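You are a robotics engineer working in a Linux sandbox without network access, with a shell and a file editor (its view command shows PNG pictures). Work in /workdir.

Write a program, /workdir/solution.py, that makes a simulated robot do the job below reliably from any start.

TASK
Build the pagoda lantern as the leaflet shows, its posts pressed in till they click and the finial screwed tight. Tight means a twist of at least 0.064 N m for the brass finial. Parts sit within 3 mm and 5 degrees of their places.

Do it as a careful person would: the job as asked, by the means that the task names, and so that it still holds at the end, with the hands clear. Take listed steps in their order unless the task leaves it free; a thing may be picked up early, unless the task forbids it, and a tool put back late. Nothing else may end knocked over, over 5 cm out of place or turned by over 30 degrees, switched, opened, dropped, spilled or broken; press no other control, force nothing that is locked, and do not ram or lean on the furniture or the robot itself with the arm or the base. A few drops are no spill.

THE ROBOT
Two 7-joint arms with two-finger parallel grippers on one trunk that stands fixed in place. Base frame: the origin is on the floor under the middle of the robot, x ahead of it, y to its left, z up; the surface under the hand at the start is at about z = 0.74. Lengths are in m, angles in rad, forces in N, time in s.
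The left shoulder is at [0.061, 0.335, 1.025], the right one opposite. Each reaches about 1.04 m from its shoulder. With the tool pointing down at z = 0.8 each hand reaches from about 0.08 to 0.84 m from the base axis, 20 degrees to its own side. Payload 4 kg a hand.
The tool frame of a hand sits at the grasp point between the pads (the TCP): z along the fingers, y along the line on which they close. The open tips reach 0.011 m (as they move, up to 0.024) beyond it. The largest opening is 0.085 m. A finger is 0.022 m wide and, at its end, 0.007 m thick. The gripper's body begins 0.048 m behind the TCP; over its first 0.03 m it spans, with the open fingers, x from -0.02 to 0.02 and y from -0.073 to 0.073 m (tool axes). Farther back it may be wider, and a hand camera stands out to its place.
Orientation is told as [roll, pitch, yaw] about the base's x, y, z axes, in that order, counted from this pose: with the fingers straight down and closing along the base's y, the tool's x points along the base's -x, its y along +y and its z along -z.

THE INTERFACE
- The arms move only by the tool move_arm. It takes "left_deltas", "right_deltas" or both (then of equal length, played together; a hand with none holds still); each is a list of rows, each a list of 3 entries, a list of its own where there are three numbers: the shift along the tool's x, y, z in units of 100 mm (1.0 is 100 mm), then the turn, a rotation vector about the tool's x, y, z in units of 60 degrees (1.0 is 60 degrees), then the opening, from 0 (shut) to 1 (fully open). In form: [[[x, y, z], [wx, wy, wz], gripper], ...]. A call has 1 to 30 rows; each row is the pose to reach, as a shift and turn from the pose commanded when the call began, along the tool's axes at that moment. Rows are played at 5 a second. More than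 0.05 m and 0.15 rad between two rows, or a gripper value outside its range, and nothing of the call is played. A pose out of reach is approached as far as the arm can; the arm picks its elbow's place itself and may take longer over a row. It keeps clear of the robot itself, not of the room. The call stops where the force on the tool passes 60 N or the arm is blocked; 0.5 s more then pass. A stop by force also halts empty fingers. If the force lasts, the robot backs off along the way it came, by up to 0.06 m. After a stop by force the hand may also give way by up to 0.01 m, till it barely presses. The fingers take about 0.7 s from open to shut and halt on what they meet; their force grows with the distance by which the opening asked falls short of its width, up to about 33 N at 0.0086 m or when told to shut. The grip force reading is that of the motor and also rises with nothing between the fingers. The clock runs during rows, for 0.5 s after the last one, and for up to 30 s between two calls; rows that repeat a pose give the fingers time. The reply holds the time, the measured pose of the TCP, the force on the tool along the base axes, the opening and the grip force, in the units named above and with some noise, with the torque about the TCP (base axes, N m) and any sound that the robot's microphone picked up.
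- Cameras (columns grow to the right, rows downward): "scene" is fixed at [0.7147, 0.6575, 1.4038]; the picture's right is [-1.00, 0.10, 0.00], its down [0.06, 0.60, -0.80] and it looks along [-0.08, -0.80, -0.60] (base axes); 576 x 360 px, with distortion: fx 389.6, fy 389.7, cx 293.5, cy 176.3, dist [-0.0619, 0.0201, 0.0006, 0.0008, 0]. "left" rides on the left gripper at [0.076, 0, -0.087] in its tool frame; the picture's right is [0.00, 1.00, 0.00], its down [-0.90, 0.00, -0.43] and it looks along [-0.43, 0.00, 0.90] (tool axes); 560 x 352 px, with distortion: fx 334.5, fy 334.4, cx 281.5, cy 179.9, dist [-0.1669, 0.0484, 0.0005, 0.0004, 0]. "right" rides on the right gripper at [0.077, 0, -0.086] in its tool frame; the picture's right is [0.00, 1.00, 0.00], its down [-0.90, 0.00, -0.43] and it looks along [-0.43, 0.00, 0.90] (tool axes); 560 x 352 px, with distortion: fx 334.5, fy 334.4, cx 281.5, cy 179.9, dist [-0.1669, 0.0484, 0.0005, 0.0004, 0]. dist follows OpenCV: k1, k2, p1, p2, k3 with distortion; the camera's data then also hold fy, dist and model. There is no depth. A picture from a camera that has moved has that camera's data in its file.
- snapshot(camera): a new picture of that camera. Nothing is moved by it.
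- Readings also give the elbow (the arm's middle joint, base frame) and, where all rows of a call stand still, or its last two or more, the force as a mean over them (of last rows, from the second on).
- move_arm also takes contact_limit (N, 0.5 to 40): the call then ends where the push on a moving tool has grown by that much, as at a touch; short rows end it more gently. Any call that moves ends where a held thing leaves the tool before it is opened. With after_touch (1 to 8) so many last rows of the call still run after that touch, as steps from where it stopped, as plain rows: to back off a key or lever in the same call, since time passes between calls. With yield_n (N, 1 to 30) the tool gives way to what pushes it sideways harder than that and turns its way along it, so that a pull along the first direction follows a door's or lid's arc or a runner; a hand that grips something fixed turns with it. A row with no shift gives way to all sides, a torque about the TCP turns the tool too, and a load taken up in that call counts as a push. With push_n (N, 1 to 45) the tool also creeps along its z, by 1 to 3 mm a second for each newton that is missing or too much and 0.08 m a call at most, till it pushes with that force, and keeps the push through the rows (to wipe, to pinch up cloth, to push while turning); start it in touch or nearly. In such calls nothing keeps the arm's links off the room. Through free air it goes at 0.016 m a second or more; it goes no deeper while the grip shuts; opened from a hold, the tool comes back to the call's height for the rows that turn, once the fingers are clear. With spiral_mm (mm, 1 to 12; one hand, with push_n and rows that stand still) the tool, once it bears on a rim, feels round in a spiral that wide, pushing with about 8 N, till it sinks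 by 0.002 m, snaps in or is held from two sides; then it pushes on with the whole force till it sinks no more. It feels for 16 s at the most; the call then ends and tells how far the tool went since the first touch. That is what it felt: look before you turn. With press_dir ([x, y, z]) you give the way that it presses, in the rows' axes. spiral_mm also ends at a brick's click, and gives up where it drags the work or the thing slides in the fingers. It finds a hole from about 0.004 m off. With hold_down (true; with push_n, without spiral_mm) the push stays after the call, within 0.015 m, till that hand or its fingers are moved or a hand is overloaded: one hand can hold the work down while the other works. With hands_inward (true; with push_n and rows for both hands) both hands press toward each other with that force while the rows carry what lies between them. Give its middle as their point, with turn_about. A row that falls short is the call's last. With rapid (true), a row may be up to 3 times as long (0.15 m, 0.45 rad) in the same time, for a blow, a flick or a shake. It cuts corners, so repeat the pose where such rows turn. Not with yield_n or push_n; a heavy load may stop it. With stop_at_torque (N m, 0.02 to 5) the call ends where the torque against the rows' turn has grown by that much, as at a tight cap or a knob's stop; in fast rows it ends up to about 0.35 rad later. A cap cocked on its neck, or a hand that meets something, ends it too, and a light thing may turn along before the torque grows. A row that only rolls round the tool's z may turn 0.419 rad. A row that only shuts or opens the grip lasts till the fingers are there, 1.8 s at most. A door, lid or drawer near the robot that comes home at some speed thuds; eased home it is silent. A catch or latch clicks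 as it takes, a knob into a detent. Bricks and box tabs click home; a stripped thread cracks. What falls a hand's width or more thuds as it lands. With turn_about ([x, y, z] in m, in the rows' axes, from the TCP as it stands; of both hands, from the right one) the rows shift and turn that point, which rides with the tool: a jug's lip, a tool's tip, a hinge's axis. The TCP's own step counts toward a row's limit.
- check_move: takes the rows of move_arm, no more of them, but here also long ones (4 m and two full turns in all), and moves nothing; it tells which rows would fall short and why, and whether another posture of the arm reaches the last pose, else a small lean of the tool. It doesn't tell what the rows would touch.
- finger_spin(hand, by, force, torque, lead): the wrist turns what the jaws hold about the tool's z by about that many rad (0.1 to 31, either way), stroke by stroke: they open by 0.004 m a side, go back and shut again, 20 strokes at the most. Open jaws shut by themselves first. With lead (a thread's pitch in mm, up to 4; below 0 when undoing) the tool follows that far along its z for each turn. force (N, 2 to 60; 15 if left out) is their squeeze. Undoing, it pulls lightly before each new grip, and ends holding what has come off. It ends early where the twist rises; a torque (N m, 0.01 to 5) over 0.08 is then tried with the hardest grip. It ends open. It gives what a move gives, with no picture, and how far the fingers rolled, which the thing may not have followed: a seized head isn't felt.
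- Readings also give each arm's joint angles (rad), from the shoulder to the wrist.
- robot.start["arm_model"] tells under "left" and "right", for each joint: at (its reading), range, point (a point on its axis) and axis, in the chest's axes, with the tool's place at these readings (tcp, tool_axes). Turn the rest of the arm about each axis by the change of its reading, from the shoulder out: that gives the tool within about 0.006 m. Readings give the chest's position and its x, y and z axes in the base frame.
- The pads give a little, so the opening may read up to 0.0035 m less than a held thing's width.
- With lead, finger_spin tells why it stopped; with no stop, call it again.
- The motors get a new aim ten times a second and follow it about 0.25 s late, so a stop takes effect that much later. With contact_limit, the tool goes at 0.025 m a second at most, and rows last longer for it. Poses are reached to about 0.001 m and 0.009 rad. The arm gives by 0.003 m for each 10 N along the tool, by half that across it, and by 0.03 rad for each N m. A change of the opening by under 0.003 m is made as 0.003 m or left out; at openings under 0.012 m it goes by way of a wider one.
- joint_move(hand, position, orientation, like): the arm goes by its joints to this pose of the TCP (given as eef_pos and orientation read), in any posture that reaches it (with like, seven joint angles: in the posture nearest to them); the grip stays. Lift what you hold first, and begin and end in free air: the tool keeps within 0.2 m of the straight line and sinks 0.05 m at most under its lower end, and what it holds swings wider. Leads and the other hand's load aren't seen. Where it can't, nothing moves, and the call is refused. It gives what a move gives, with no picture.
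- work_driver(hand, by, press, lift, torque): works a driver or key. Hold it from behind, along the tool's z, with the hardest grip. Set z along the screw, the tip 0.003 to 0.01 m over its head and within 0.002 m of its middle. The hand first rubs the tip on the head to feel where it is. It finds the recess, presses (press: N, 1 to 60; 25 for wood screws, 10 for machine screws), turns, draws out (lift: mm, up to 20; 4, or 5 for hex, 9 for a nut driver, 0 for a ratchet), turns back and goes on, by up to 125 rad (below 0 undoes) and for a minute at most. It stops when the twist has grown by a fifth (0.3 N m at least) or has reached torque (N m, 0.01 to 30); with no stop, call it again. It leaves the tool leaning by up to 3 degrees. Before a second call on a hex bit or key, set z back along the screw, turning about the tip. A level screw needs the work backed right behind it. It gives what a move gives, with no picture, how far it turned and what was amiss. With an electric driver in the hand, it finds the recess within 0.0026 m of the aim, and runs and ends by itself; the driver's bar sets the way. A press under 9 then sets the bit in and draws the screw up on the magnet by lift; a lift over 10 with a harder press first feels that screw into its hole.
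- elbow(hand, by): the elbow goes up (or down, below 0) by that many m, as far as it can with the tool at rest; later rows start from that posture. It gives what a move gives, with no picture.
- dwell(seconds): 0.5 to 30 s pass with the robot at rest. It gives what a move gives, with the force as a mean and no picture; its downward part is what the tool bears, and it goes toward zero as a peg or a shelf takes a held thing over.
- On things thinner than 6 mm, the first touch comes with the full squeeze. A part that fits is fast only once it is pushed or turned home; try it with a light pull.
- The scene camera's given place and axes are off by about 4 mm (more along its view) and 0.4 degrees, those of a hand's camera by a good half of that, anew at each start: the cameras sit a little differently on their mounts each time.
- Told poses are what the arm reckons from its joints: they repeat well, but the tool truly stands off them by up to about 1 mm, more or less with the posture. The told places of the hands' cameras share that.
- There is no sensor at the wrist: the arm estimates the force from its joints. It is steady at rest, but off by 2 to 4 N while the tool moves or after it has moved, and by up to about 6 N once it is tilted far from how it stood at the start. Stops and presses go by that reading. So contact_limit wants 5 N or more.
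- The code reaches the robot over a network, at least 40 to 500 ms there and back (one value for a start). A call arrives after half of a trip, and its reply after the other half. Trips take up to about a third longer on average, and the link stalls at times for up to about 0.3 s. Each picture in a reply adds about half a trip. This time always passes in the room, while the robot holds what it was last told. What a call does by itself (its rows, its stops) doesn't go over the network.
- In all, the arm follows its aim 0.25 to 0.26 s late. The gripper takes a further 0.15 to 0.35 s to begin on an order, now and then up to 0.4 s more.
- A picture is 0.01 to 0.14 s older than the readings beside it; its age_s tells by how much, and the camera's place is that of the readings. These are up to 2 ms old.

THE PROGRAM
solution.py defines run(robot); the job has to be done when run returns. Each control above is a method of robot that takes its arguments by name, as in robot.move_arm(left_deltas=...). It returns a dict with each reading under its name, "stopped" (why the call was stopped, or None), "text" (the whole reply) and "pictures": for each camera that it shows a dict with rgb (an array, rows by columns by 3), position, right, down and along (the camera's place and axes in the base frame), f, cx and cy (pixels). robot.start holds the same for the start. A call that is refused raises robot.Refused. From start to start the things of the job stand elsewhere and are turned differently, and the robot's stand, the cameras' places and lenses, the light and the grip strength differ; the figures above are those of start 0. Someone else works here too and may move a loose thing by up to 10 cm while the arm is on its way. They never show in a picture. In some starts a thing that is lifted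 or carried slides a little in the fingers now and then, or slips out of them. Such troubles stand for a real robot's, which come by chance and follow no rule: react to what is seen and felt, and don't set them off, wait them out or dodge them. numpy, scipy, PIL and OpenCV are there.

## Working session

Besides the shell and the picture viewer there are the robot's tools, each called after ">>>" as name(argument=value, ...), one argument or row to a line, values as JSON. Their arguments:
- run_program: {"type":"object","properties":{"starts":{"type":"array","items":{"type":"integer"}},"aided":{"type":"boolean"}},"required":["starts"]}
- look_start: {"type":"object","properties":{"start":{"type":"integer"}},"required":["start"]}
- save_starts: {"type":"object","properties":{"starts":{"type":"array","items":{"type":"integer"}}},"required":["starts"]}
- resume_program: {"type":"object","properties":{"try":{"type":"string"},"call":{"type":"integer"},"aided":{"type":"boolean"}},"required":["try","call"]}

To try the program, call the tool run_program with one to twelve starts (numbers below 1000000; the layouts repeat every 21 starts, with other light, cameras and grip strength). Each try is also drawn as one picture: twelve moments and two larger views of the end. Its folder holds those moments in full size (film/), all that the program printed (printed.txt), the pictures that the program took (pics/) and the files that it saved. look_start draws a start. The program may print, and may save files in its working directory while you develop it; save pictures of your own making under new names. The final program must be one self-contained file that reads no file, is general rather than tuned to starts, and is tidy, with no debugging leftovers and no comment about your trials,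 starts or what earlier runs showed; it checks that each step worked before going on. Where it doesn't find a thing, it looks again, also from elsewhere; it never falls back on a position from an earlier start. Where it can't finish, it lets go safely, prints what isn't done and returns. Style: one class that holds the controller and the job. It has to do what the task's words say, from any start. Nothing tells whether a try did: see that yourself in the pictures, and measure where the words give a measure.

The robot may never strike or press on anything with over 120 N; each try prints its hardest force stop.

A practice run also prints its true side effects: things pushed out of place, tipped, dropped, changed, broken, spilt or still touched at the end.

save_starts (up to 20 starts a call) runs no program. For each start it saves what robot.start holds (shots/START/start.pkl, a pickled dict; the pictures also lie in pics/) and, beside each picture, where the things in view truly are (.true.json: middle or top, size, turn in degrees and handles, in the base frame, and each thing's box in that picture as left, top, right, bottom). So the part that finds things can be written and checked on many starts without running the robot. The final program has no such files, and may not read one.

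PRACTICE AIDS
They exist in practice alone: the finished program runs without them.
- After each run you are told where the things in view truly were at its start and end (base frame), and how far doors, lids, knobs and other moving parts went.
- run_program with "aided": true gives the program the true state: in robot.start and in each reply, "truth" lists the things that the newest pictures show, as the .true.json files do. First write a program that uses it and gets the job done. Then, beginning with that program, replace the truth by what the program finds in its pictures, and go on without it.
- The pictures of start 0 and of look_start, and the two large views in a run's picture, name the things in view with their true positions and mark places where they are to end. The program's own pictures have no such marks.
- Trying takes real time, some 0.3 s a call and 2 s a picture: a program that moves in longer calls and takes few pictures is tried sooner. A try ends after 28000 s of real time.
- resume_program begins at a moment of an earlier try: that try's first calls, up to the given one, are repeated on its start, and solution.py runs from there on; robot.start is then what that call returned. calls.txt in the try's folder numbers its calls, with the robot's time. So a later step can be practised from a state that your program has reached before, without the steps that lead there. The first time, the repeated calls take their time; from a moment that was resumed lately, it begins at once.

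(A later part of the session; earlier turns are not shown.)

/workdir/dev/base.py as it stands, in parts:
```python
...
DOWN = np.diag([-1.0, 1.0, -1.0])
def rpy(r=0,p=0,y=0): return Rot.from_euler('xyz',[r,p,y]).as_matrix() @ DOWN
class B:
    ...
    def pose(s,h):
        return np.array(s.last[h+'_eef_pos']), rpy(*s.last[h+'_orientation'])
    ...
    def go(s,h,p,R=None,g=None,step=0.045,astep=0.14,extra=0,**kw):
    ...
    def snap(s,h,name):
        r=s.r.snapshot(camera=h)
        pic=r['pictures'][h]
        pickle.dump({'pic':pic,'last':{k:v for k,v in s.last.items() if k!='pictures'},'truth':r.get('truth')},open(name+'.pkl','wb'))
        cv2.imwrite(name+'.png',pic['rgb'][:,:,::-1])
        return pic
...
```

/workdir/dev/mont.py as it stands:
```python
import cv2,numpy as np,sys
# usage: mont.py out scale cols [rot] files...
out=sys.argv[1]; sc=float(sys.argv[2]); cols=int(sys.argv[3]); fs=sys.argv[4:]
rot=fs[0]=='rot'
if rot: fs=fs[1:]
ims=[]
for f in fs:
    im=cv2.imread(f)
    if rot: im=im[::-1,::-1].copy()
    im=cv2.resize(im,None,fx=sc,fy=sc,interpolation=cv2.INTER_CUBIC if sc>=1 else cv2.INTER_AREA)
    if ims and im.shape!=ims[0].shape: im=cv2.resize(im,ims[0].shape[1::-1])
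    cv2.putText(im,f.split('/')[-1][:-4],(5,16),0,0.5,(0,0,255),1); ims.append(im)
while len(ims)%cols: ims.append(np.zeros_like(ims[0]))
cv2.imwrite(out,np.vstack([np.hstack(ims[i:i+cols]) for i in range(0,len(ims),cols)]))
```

View /workdir/view/a.png

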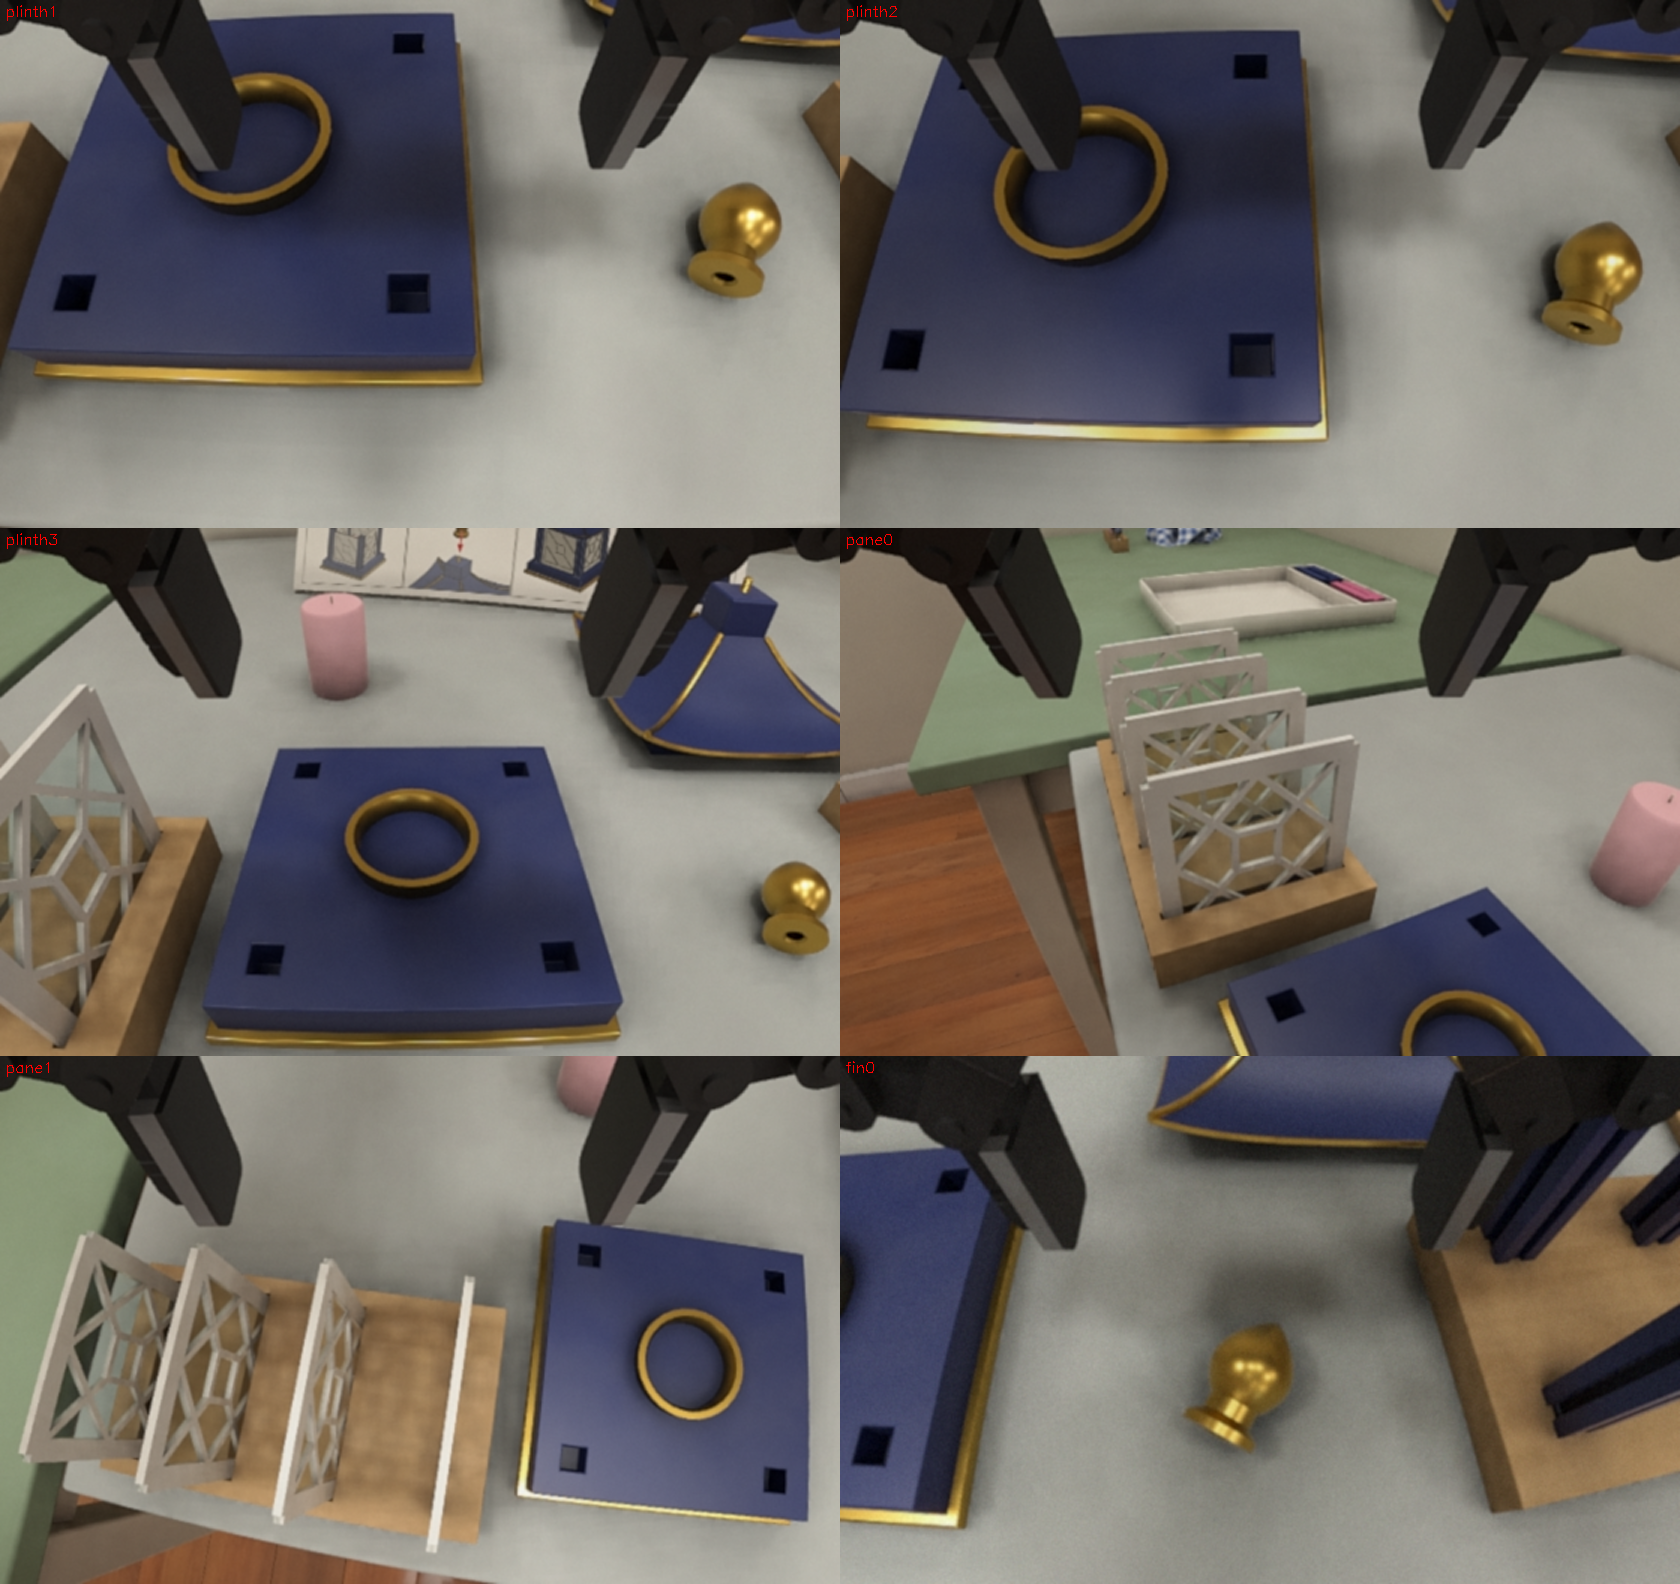

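View /workdir/view/b.png

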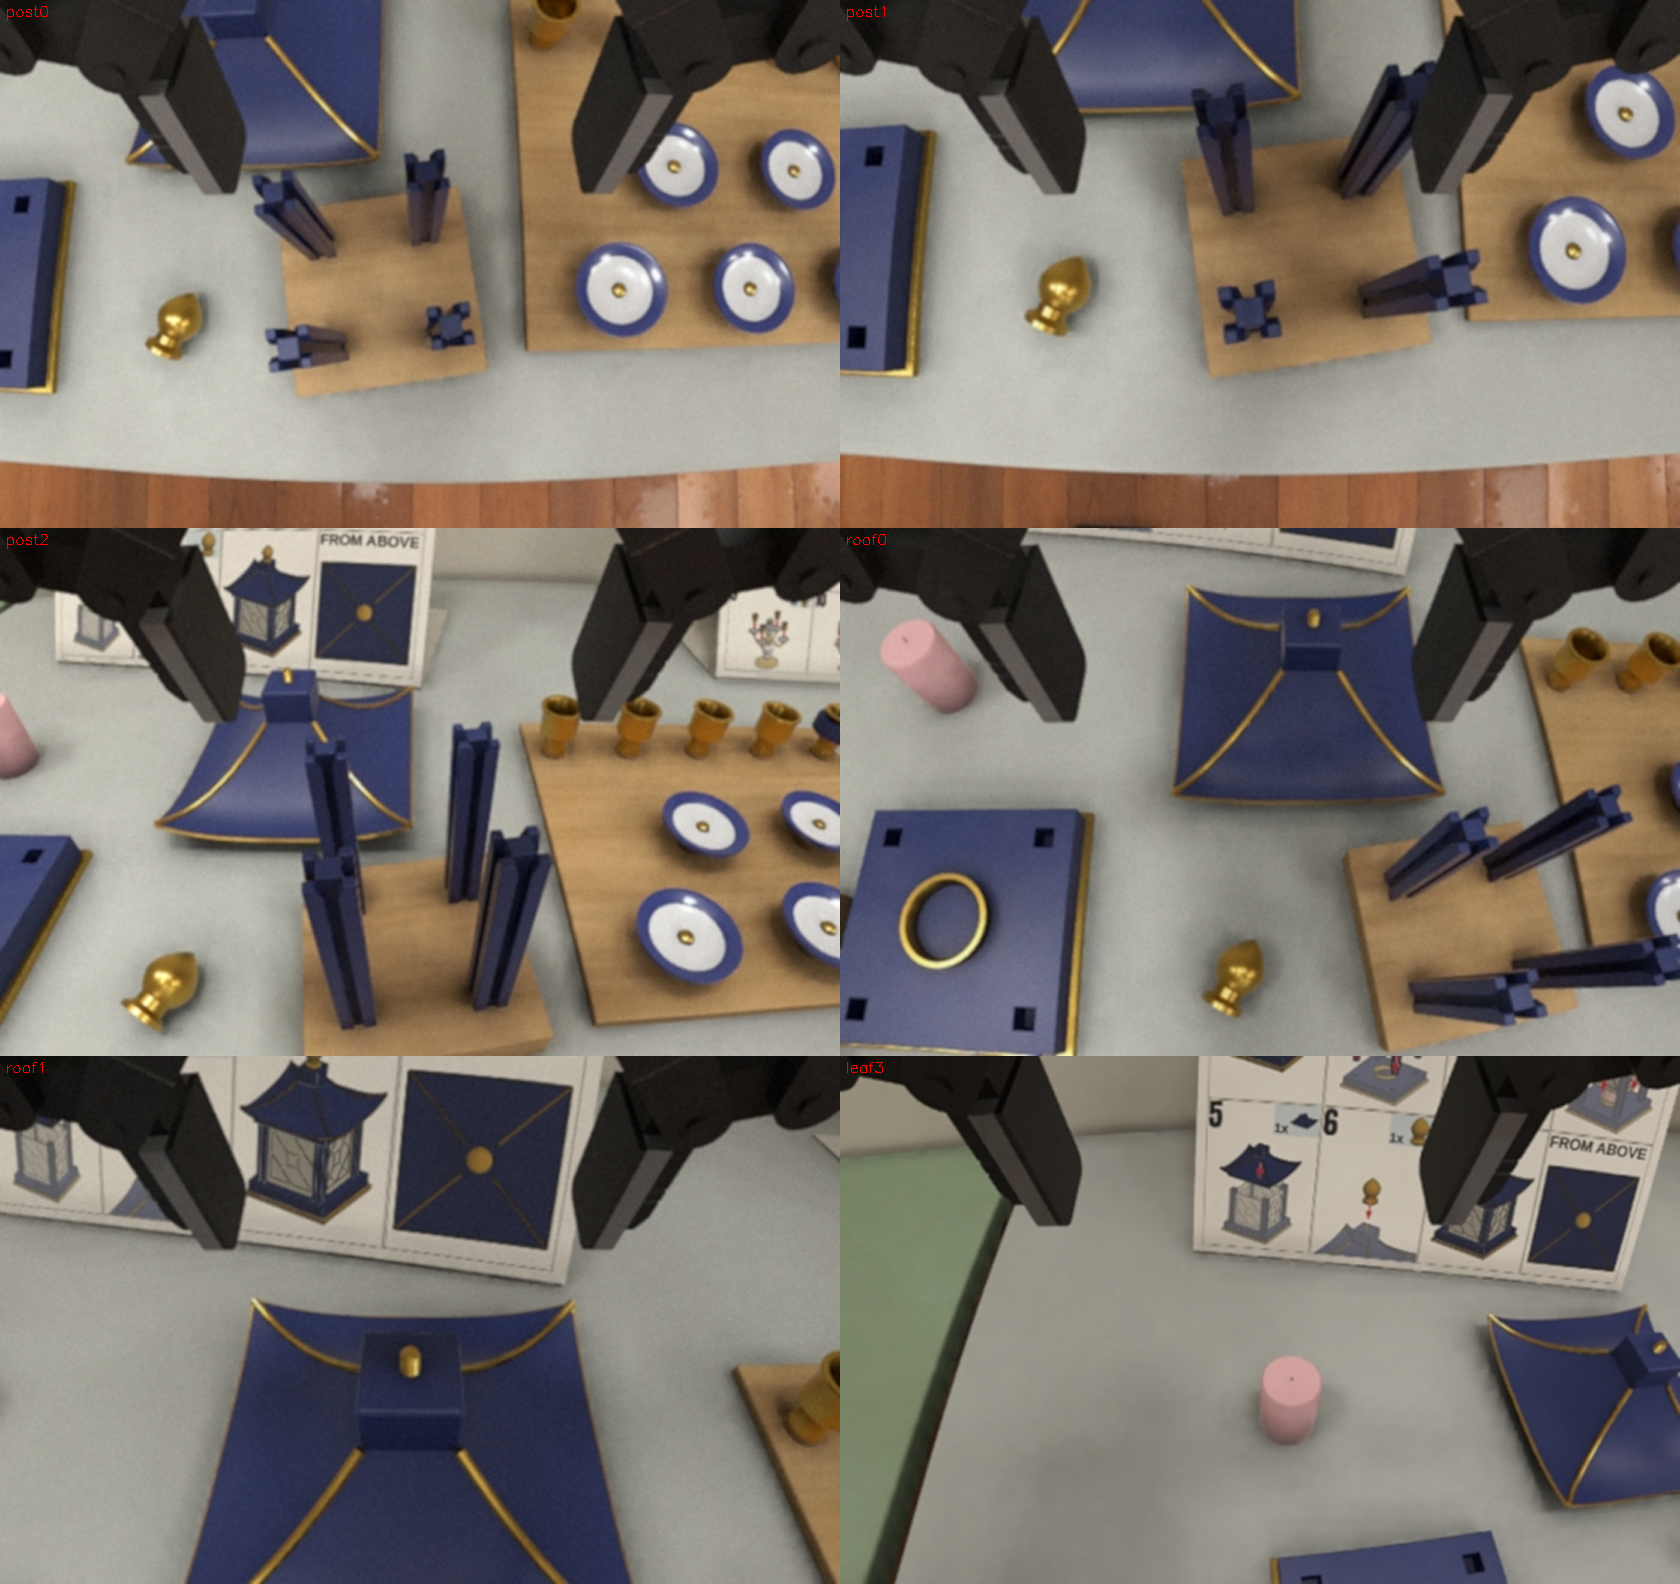

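```bash
cd /workdir; cat > dev/e1.py <<'E'
def run(robot):
    b=B(robot)
    b.go('right',[0.45,-0.5,1.05])
    A=np.array([1.021,0.11,0.742]); Bq=np.array([0.944,-0.312,0.742]); up=np.array([0.47,-0.085,0.88])
    flip=Rot.from_rotvec([0,0,np.pi]).as_matrix()
    b.go('left',[0.6,0.1,1.05],rpy()@Rot.from_rotvec([0,0,-1.6]).as_matrix())
    b.go('left',[0.6,0.1,1.05],rpy()@flip)
    print(b.last['left_joint angles'])
    for k,(f,h) in enumerate([(0.125,0.19),(0.375,0.19),(0.625,0.19),(0.875,0.19),(0.875,0.06),(0.625,0.06),(0.375,0.06),(0.125,0.06)]):
        R=rpy(0,-1.15,-0.3)@flip
        along=R@np.array([-0.43,0,0.9])+0.12*(R@np.array([0.9,0,0.43]))
        cam=A+(Bq-A)*f+up*h-0.2*along
        p=cam-R@np.array([0.076,0,-0.087])
        b.go('left',p,R,extra=1)
        print(p,b.last['left_eef_pos'],b.last['left_joint angles'])
        b.snap('left',f'leaf{k}')
    b.go('left',[0.7,0.1,1.0])
E
cat dev/base.py dev/e1.py > solution.py
```

```text
(no output)
```

>>> run_program(
  starts=[0],
)

```text
start 0: the program ran to its end; ended at 28 s after 20 calls; force stops 0; side effects: none; picture: runs/005_start0/film.png
truly, at the start (base frame, m): lantern plinth middle [0.663, -0.011, 0.756], turned -179.0 degrees; fretwork pane middle [0.623, 0.248, 0.793], turned 0.0 degrees; fretwork pane middle [0.623, 0.198, 0.793], turned 0.0 degrees; fretwork pane middle [0.624, 0.148, 0.793], turned 0.0 degrees; fretwork pane middle [0.624, 0.098, 0.793], turned 0.0 degrees; pink votive middle [0.832, 0.041, 0.77], turned 165.0 degrees; pagoda roof middle [0.82, -0.215, 0.784], turned -90.0 degrees; grooved post middle [0.627, -0.272, 0.808], turned -82.0 degrees; grooved post middle [0.636, -0.331, 0.808], turned -82.0 degrees; grooved post middle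 [0.695, -0.323, 0.808], turned -82.0 degrees; grooved post middle [0.686, -0.263, 0.808], turned -82.0 degrees; brass finial middle [0.641, -0.173, 0.754], turned 152.0 degrees; drip pan middle [0.66, -0.438, 0.765], turned -90.0 degrees; post block middle [0.661, -0.297, 0.751], turned -82.0 degrees; pane block middle [0.623, 0.173, 0.753], turned -90.0 degrees; drip pan middle [0.66, -0.525, 0.765], turned -90.0 degrees
truly, at the end (base frame, m): lantern plinth middle [0.663, -0.011, 0.756], turned -179.0 degrees; fretwork pane middle [0.623, 0.248, 0.793], turned 0.0 degrees; fretwork pane middle [0.623, 0.198, 0.793], turned 0.0 degrees; fretwork pane middle [0.624, 0.148, 0.793], turned 0.0 degrees; fretwork pane middle [0.624, 0.098, 0.793], turned 0.0 degrees; pink votive middle [0.832, 0.041, 0.77], turned 165.0 degrees; pagoda roof middle [0.82, -0.215, 0.784], turned -90.0 degrees; grooved post middle [0.627, -0.272, 0.808], turned -82.0 degrees; grooved post middle [0.636, -0.331, 0.808], turned -82.0 degrees; grooved post middle [0.695, -0.323, 0.808], turned -82.0 degrees; grooved post middle [0.686, -0.263, 0.808], turned -82.0 degrees; brass finial middle [0.641, -0.173, 0.754], turned 152.0 degrees; pane block middle [0.623, 0.173, 0.753], turned -90.0 degrees; drip pan middle [0.66, -0.525, 0.765], turned -90.0 degrees; drip pan middle [0.66, -0.438, 0.765], turned -90.0 degrees; drip pan middle [0.66, -0.612, 0.765], turned -90.0 degrees
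[0.461, 0.702, 0.147, 0.829, -0.093, 1.614, -0.349]
[1.00605348 0.07036987 0.94081686] [1.0061, 0.0705, 0.9433] [0.225, 1.246, -0.101, 0.62, -0.014, 0.133, 0.119]
[ 0.98680348 -0.03513013  0.94081686] [0.9875, -0.036, 0.9398] [0.457, 1.319, 0.26, 0.461, -0.07, 0.227, -0.194]
[ 0.96755348 -0.14063013  0.94081686] [0.9722, -0.1082, 0.9413] [0.508, 1.497, 0.426, 0.021, -0.049, 0.515, -0.417]
[ 0.94830348 -0.24613013  0.94081686] [0.97, -0.1137, 0.9412] [0.518, 1.494, 0.443, 0.033, -0.052, 0.503, -0.431]
[ 0.88720348 -0.23508013  0.82641686] [0.8906, -0.2253, 0.8318] [0.723, 1.634, 0.869, 0.061, -0.059, 0.476, -0.911]
[ 0.90645348 -0.12958013  0.82641686] [0.9066, -0.1292, 0.8266] [0.766, 1.424, 0.667, 0.71, -0.045, 0.019, -0.691]
[ 0.92570348 -0.02408013  0.82641686] [0.926, -0.0244, 0.8267] [0.583, 1.306, 0.419, 0.941, 0.143, -0.201, -0.572]
[0.94495348 0.08141987 0.82641686] [0.9444, 0.0818, 0.827] [0.382, 1.257, 0.286, 1.049, 0.356, -0.34, -0.586]
```

```bash
cd /workdir; R=$(ls -d runs/*|tail -1); python3 dev/mont.py view/a.png 1.5 2 $R/leaf?.png
```

```text
(no output)
```

View /workdir/view/a.png

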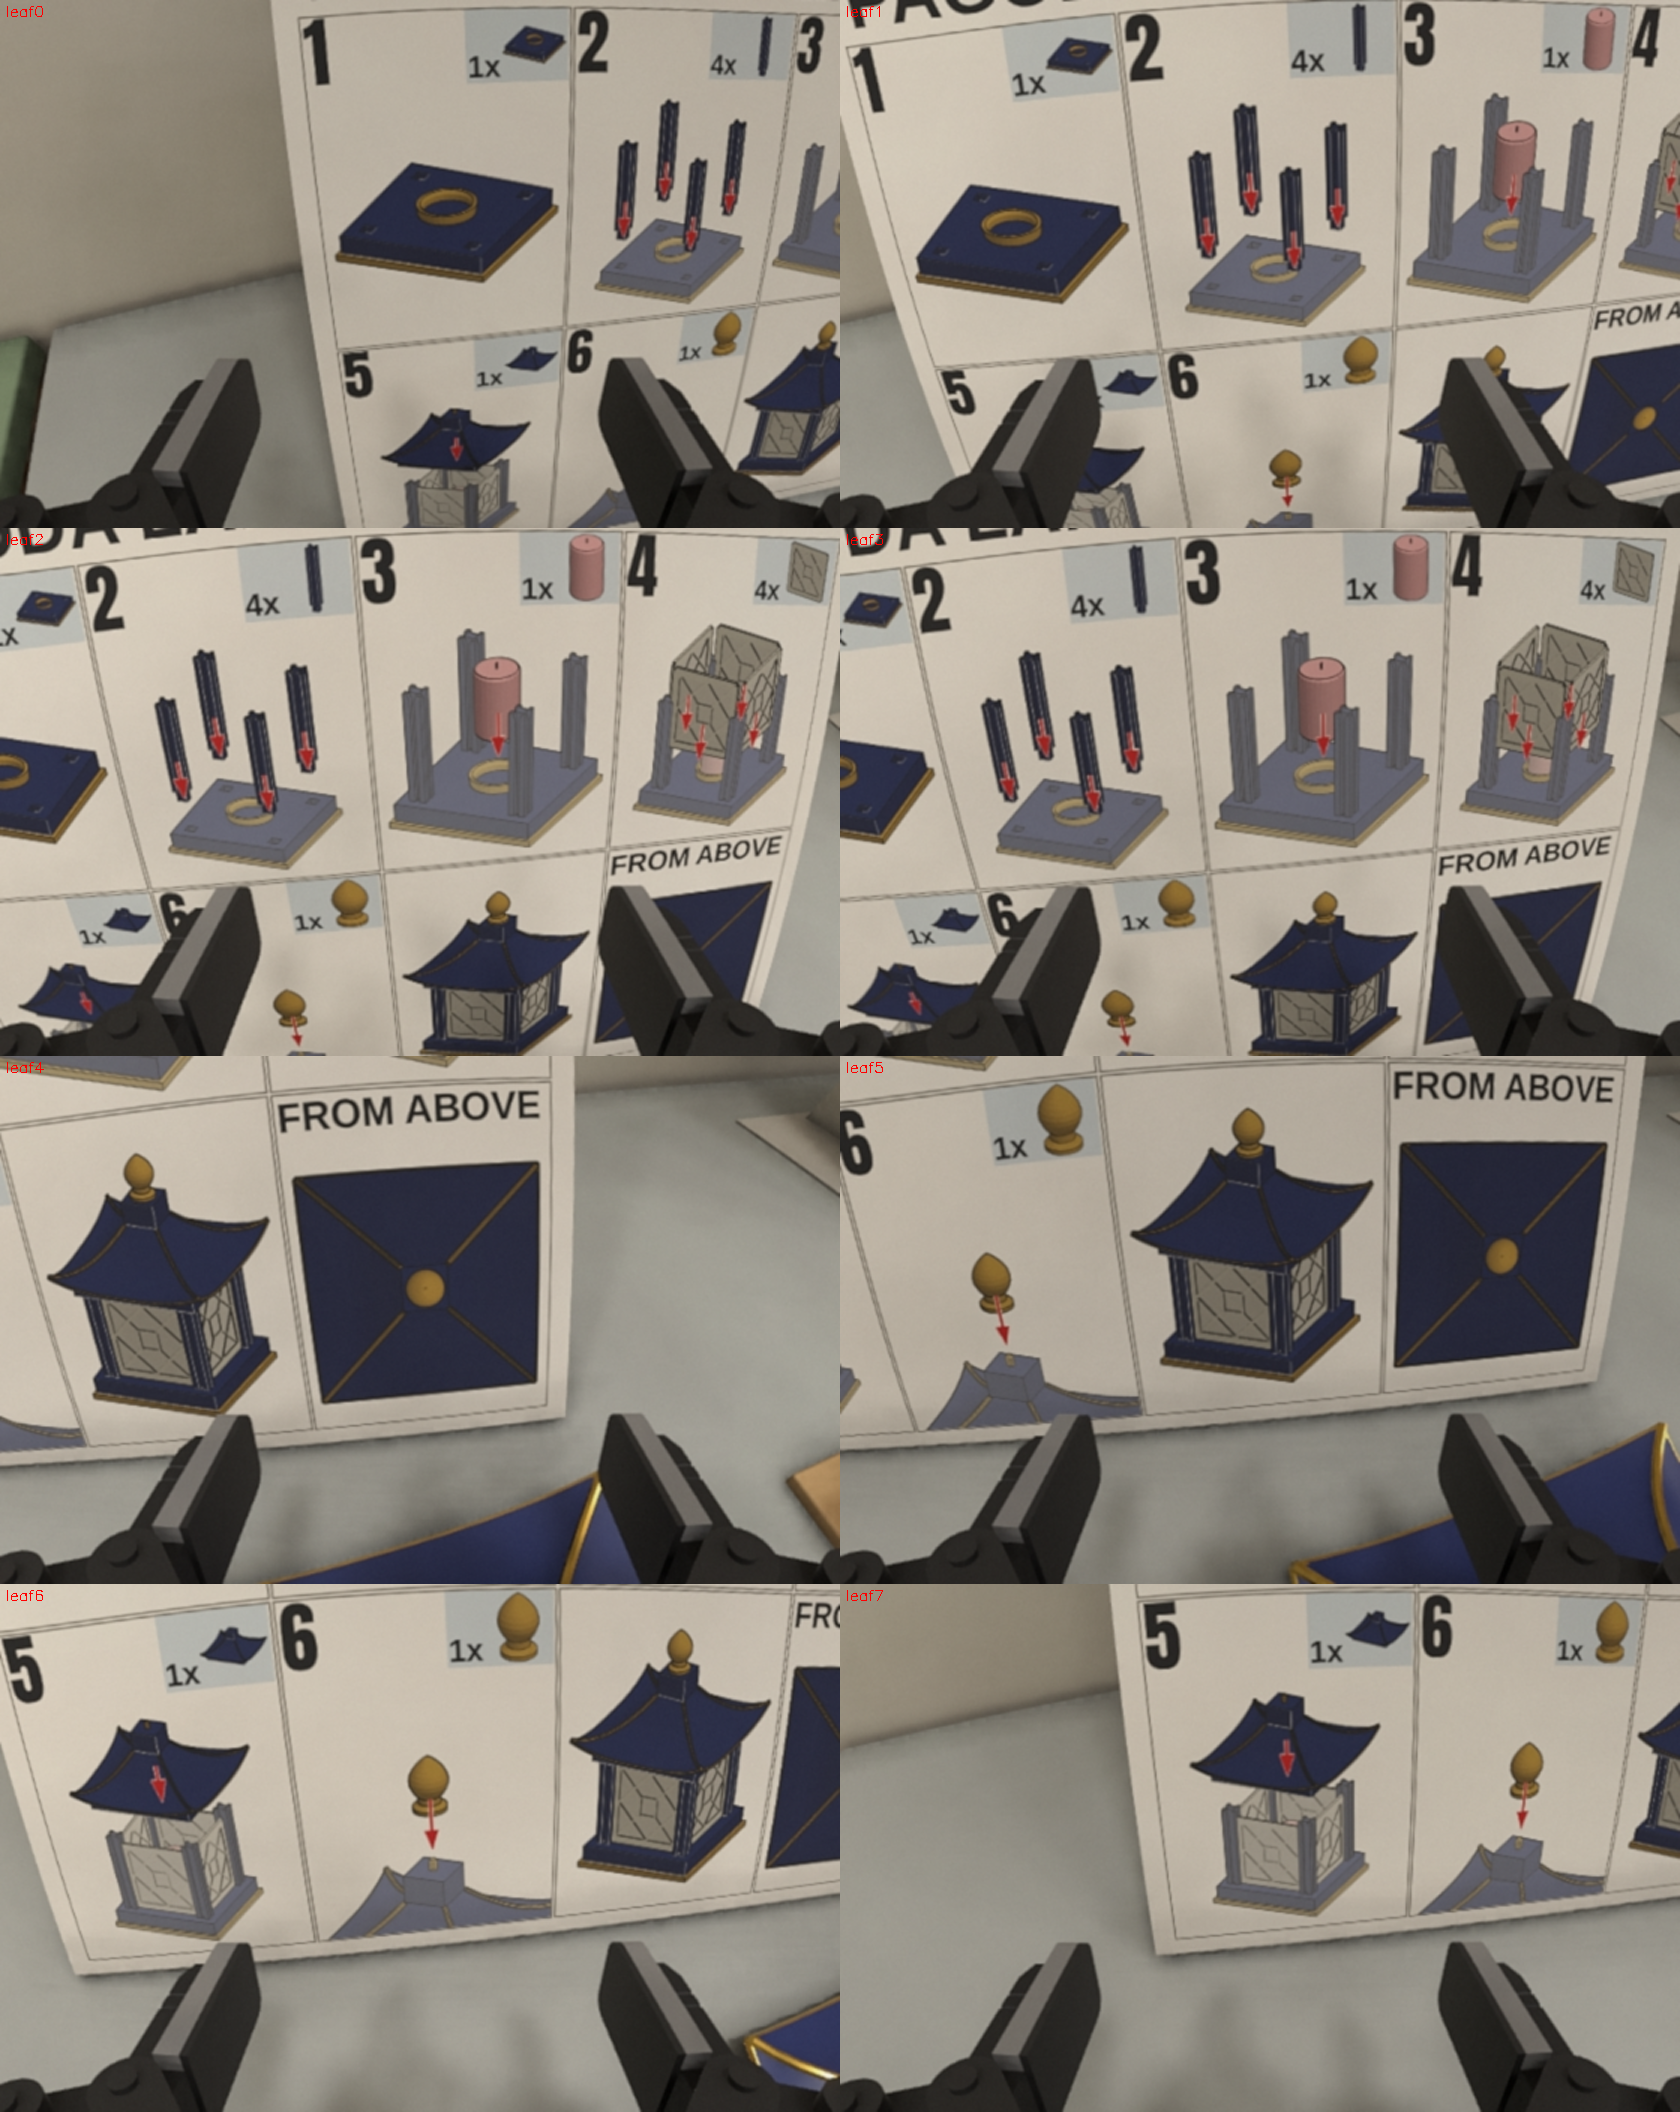

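```bash
cd /workdir; cat > dev/e1.py <<'E'
def rep(b,h,tag):
    l=b.last; print(tag,l['time_s'],l[h+'_eef_pos'],l[h+'_orientation'],'F',l[h+'_contact_force'],'open',l[h+'_opening'],l[h+'_grip_force'],l[h+'_joint angles'],l['stopped'],[x for x in l['text'].split('\n') if not x.startswith(('left','right','chest','time'))])
def Rz(a): return Rot.from_rotvec([0,0,a]).as_matrix()
def Ry(a): return Rot.from_rotvec([0,a,0]).as_matrix()
def aim(b,h,target,dist,R,name):
    along=R@np.array([-0.43,0,0.9])+0.1*(R@np.array([0.9,0,0.43]))
    p=np.array(target)-dist*along-R@np.array([0.076,0,-0.087])
    b.go(h,p,R,extra=1); rep(b,h,name); b.snap(h,name)
def run(robot):
    b=B(robot)
    # post
    R=rpy(0,0,np.radians(8))
    b.go('right',[0.627,-0.272,0.92],R,g=0.4); b.go('right',[0.627,-0.272,0.92],R)
    b.snap('right','post_pre')
    b.go('right',[0.627,-0.272,0.855],R,step=0.02); rep(b,'right','down')
    b.go('right',[0.627,-0.272,0.855],R,g=0); rep(b,'right','shut')
    b.snap('right','post_grip')
    b.go('right',[0.627,-0.272,0.9],R,step=0.01); rep(b,'right','lift')
    b.snap('right','post_lift')
    b.go('right',[0.627,-0.272,1.0],R)
    b.go('left',[0.5,0.3,1.02],rpy())
    b.go('right',[0.55,-0.1,1.1],rpy())
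    Rl=Rz(-1.57)@Ry(-1.1)@DOWN
    b.go('left',[0.5,0.3,1.02],Rl)
    aim(b,'left',[0.55,-0.1,1.04],0.2,Rl,'post_side')
    aim(b,'left',[0.55,-0.1,1.0],0.14,Rl,'post_side2')
    b.go('right',[0.55,-0.15,1.05],Rot.from_rotvec([1.0,0,0]).as_matrix()@DOWN)
    b.snap('left','post_bottom')
    b.go('left',[0.55,0.25,1.02],Rl)
    b.go('right',[0.627,-0.272,1.0],R)
    b.go('right',[0.627,-0.272,0.88],R)
    b.go('right',[0.627,-0.272,0.854],R,step=0.004,contact_limit=8); rep(b,'right','back')
    b.go('right',b.pose('right')[0],g=0.5)
    b.go('right',[0.627,-0.272,1.0],R)
    # roof
    R=rpy(0,-0.45,0)
    b.go('right',[0.80,-0.215,0.92],R,g=0.6); rep(b,'right','over roof')
    b.go('right',[0.82,-0.215,0.88],R)
    b.go('right',[0.82,-0.215,0.818],R,step=0.01,contact_limit=8); rep(b,'right','roof')
    b.go('right',b.pose('right')[0],g=0); rep(b,'right','shut')
    b.go('right',[0.82,-0.215,0.9],R,step=0.015); rep(b,'right','lift')
    b.snap('right','roof_lift')
    b.go('right',[0.75,-0.215,1.05],R,step=0.03)
    b.go('right',[0.6,-0.15,1.15],R,step=0.03); rep(b,'right','lift')
    aim(b,'left',[0.6,-0.15,1.09],0.28,Rl,'roof_side')
    b.go('right',[0.6,-0.2,1.1],Rot.from_rotvec([1.3,0,0]).as_matrix()@R,astep=0.08); rep(b,'right','turn')
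    aim(b,'left',[0.6,-0.125,1.08],0.22,Rl,'roof_under')
    aim(b,'left',[0.6,-0.125,1.08],0.2,Rz(-1.2)@Ry(-1.1)@DOWN,'roof_under2')
    aim(b,'left',[0.6,-0.125,1.08],0.2,Rz(-1.57)@Ry(-0.7)@DOWN,'roof_under3')
    r=robot.snapshot(camera='scene')
E
cat dev/base.py dev/e1.py > solution.py
```

```text
(no output)
```

>>> run_program(
  starts=[0],
  aided=true,
)

```text
start 0: the program ran to its end; ended at 54 s after 42 calls; force stops 0; side effects: lant roof is still touched; picture: runs/006_start0/film.png
truly, at the start (base frame, m): lantern plinth middle [0.663, -0.011, 0.756], turned -179.0 degrees; fretwork pane middle [0.623, 0.248, 0.793], turned 0.0 degrees; fretwork pane middle [0.623, 0.198, 0.793], turned 0.0 degrees; fretwork pane middle [0.624, 0.148, 0.793], turned 0.0 degrees; fretwork pane middle [0.624, 0.098, 0.793], turned 0.0 degrees; pink votive middle [0.832, 0.041, 0.77], turned 165.0 degrees; pagoda roof middle [0.82, -0.215, 0.784], turned -90.0 degrees; grooved post middle [0.627, -0.272, 0.808], turned -82.0 degrees; grooved post middle [0.636, -0.331, 0.808], turned -82.0 degrees; grooved post middle [0.695, -0.323, 0.808], turned -82.0 degrees; grooved post middle [0.686, -0.263, 0.808], turned -82.0 degrees; brass finial middle [0.641, -0.173, 0.754], turned 152.0 degrees; drip pan middle [0.66, -0.438, 0.765], turned -90.0 degrees; post block middle [0.661, -0.297, 0.751], turned -82.0 degrees; pane block middle [0.623, 0.173, 0.753], turned -90.0 degrees; drip pan middle [0.66, -0.525, 0.765], turned -90.0 degrees
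truly, at the end (base frame, m): lantern plinth middle [0.663, -0.011, 0.756], turned -179.0 degrees; fretwork pane middle [0.623, 0.248, 0.793], turned 0.0 degrees; fretwork pane middle [0.623, 0.198, 0.793], turned 0.0 degrees; fretwork pane middle [0.624, 0.148, 0.793], turned 0.0 degrees; fretwork pane middle [0.624, 0.098, 0.793], turned 0.0 degrees; pink votive middle [0.832, 0.041, 0.77], turned 165.0 degrees; pagoda roof middle [0.6, -0.164, 1.09], turned -89.0 degrees; grooved post middle [0.627, -0.271, 0.808], turned -82.0 degrees; grooved post middle [0.636, -0.331, 0.808], turned -82.0 degrees; grooved post middle [0.695, -0.323, 0.808], turned -82.0 degrees; grooved post middle [0.687, -0.263, 0.808], turned -82.0 degrees; brass finial middle [0.641, -0.173, 0.754], turned 152.0 degrees; post block middle [0.661, -0.297, 0.751], turned -82.0 degrees; drip pan middle [0.66, -0.438, 0.765], turned -90.0 degrees; pane block middle [0.623, 0.173, 0.753], turned -90.0 degrees
down 3.7 [0.6273, -0.2721, 0.8541] [0.0, 0.005, 0.138] F [-1.2, 0.1, 0.2] open 0.0339 0.0 [0.487, 0.887, 0.771, 1.321, -0.621, 1.183, -2.672] None []
shut 5.0 [0.6261, -0.2719, 0.8553] [-0.002, -0.004, 0.138] F [0.2, 0.1, -1.0] open 0.016 33.4 [0.492, 0.878, 0.773, 1.337, -0.621, 1.169, -2.669] None []
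lift 6.8 [0.6283, -0.2724, 0.9008] [0.0, 0.002, 0.136] F [-0.9, 0.6, -1.5] open 0.016 32.7 [0.49, 0.833, 0.796, 1.264, -0.583, 1.279, -2.705] None []
post_side 16.2 [0.5143, 0.1913, 1.0449] [-0.237, -0.913, -1.11] F [-1.8, -0.2, 0.3] open 0.0851 0.2 [-0.319, 1.829, -2.971, 1.765, 1.506, 2.049, 3.06] None []
post_side2 17.1 [0.5148, 0.17, 1.0448] [-0.232, -0.925, -1.131] F [-2.8, -0.4, -1.3] open 0.0851 0.1 [-0.264, 1.838, -2.985, 1.772, 1.543, 2.049, 3.06] None []
back 25.7 [0.6266, -0.2715, 0.8554] [0.0, 0.002, 0.142] F [-0.8, -0.4, 2.3] open 0.016 32.9 [0.606, 0.991, 1.077, 1.335, -0.867, 1.312, -2.517] None []
over roof 31.6 [0.8004, -0.2156, 0.9209] [0.002, -0.449, -0.004] F [0.0, 0.8, 1.0] open 0.0512 0.1 [0.609, 1.045, 1.122, 1.061, -1.045, 1.061, -2.801] None []
roof 35.9 [0.8201, -0.2146, 0.8183] [-0.005, -0.452, 0.007] F [0.2, 2.6, 1.5] open 0.0512 0.2 [0.578, 1.196, 1.047, 1.068, -1.147, 0.913, -2.742] None []
shut 37.8 [0.8205, -0.2151, 0.8213] [0.0, -0.457, 0.005] F [1.0, 2.6, 4.7] open 0.032 31.6 [0.576, 1.189, 1.045, 1.073, -1.148, 0.909, -2.735] None []
lift 40.3 [0.82, -0.2143, 0.8963] [-0.002, -0.443, -0.004] F [0.2, 1.5, -1.7] open 0.032 32.1 [0.564, 1.105, 1.093, 0.976, -1.049, 1.056, -2.84] None []
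lift 44.2 [0.5988, -0.151, 1.1498] [-0.007, -0.454, 0.002] F [1.6, 2.8, -2.3] open 0.032 32.1 [1.204, 0.588, 1.491, 1.285, -0.656, 1.314, -2.998] None []
roof_side 45.0 [0.5169, 0.1653, 1.0486] [-0.241, -0.932, -1.124] F [-2.2, -0.8, -1.6] open 0.0851 0.1 [-0.248, 1.833, -2.993, 1.766, 1.553, 2.049, 3.056] None []
turn 49.3 [0.6009, -0.1998, 1.0995] [1.33, -0.119, -0.431] F [1.7, 2.5, -2.0] open 0.032 32.1 [0.25, 0.632, 0.874, 1.857, -1.707, 1.766, -2.286] None []
roof_under 50.0 [0.5182, 0.1599, 1.0515] [-0.239, -0.932, -1.124] F [-1.1, 0.0, -1.9] open 0.0851 0.0 [-0.243, 1.826, -2.985, 1.759, 1.559, 2.04, 3.053] None []
roof_under2 52.2 [0.5667, -0.0441, 1.1334] [0.014, -1.103, -1.22] F [-1.7, 1.7, 1.3] open 0.0851 0.0 [-0.133, 1.588, -2.484, 1.686, 1.81, 1.419, 2.904] None []
roof_under3 53.3 [0.5748, -0.0492, 1.1411] [0.033, -1.009, -1.321] F [-2.2, 0.7, -0.1] open 0.0851 0.0 [-0.101, 1.51, -2.477, 1.506, 1.691, 1.477, 3.063] None []
```

```bash
cd /workdir; R=$(ls -d runs/*|tail -1); python3 dev/mont.py view/a.png 1.2 3 rot $R/post_*.png $R/roof_*.png
```

```text
(no output)
```

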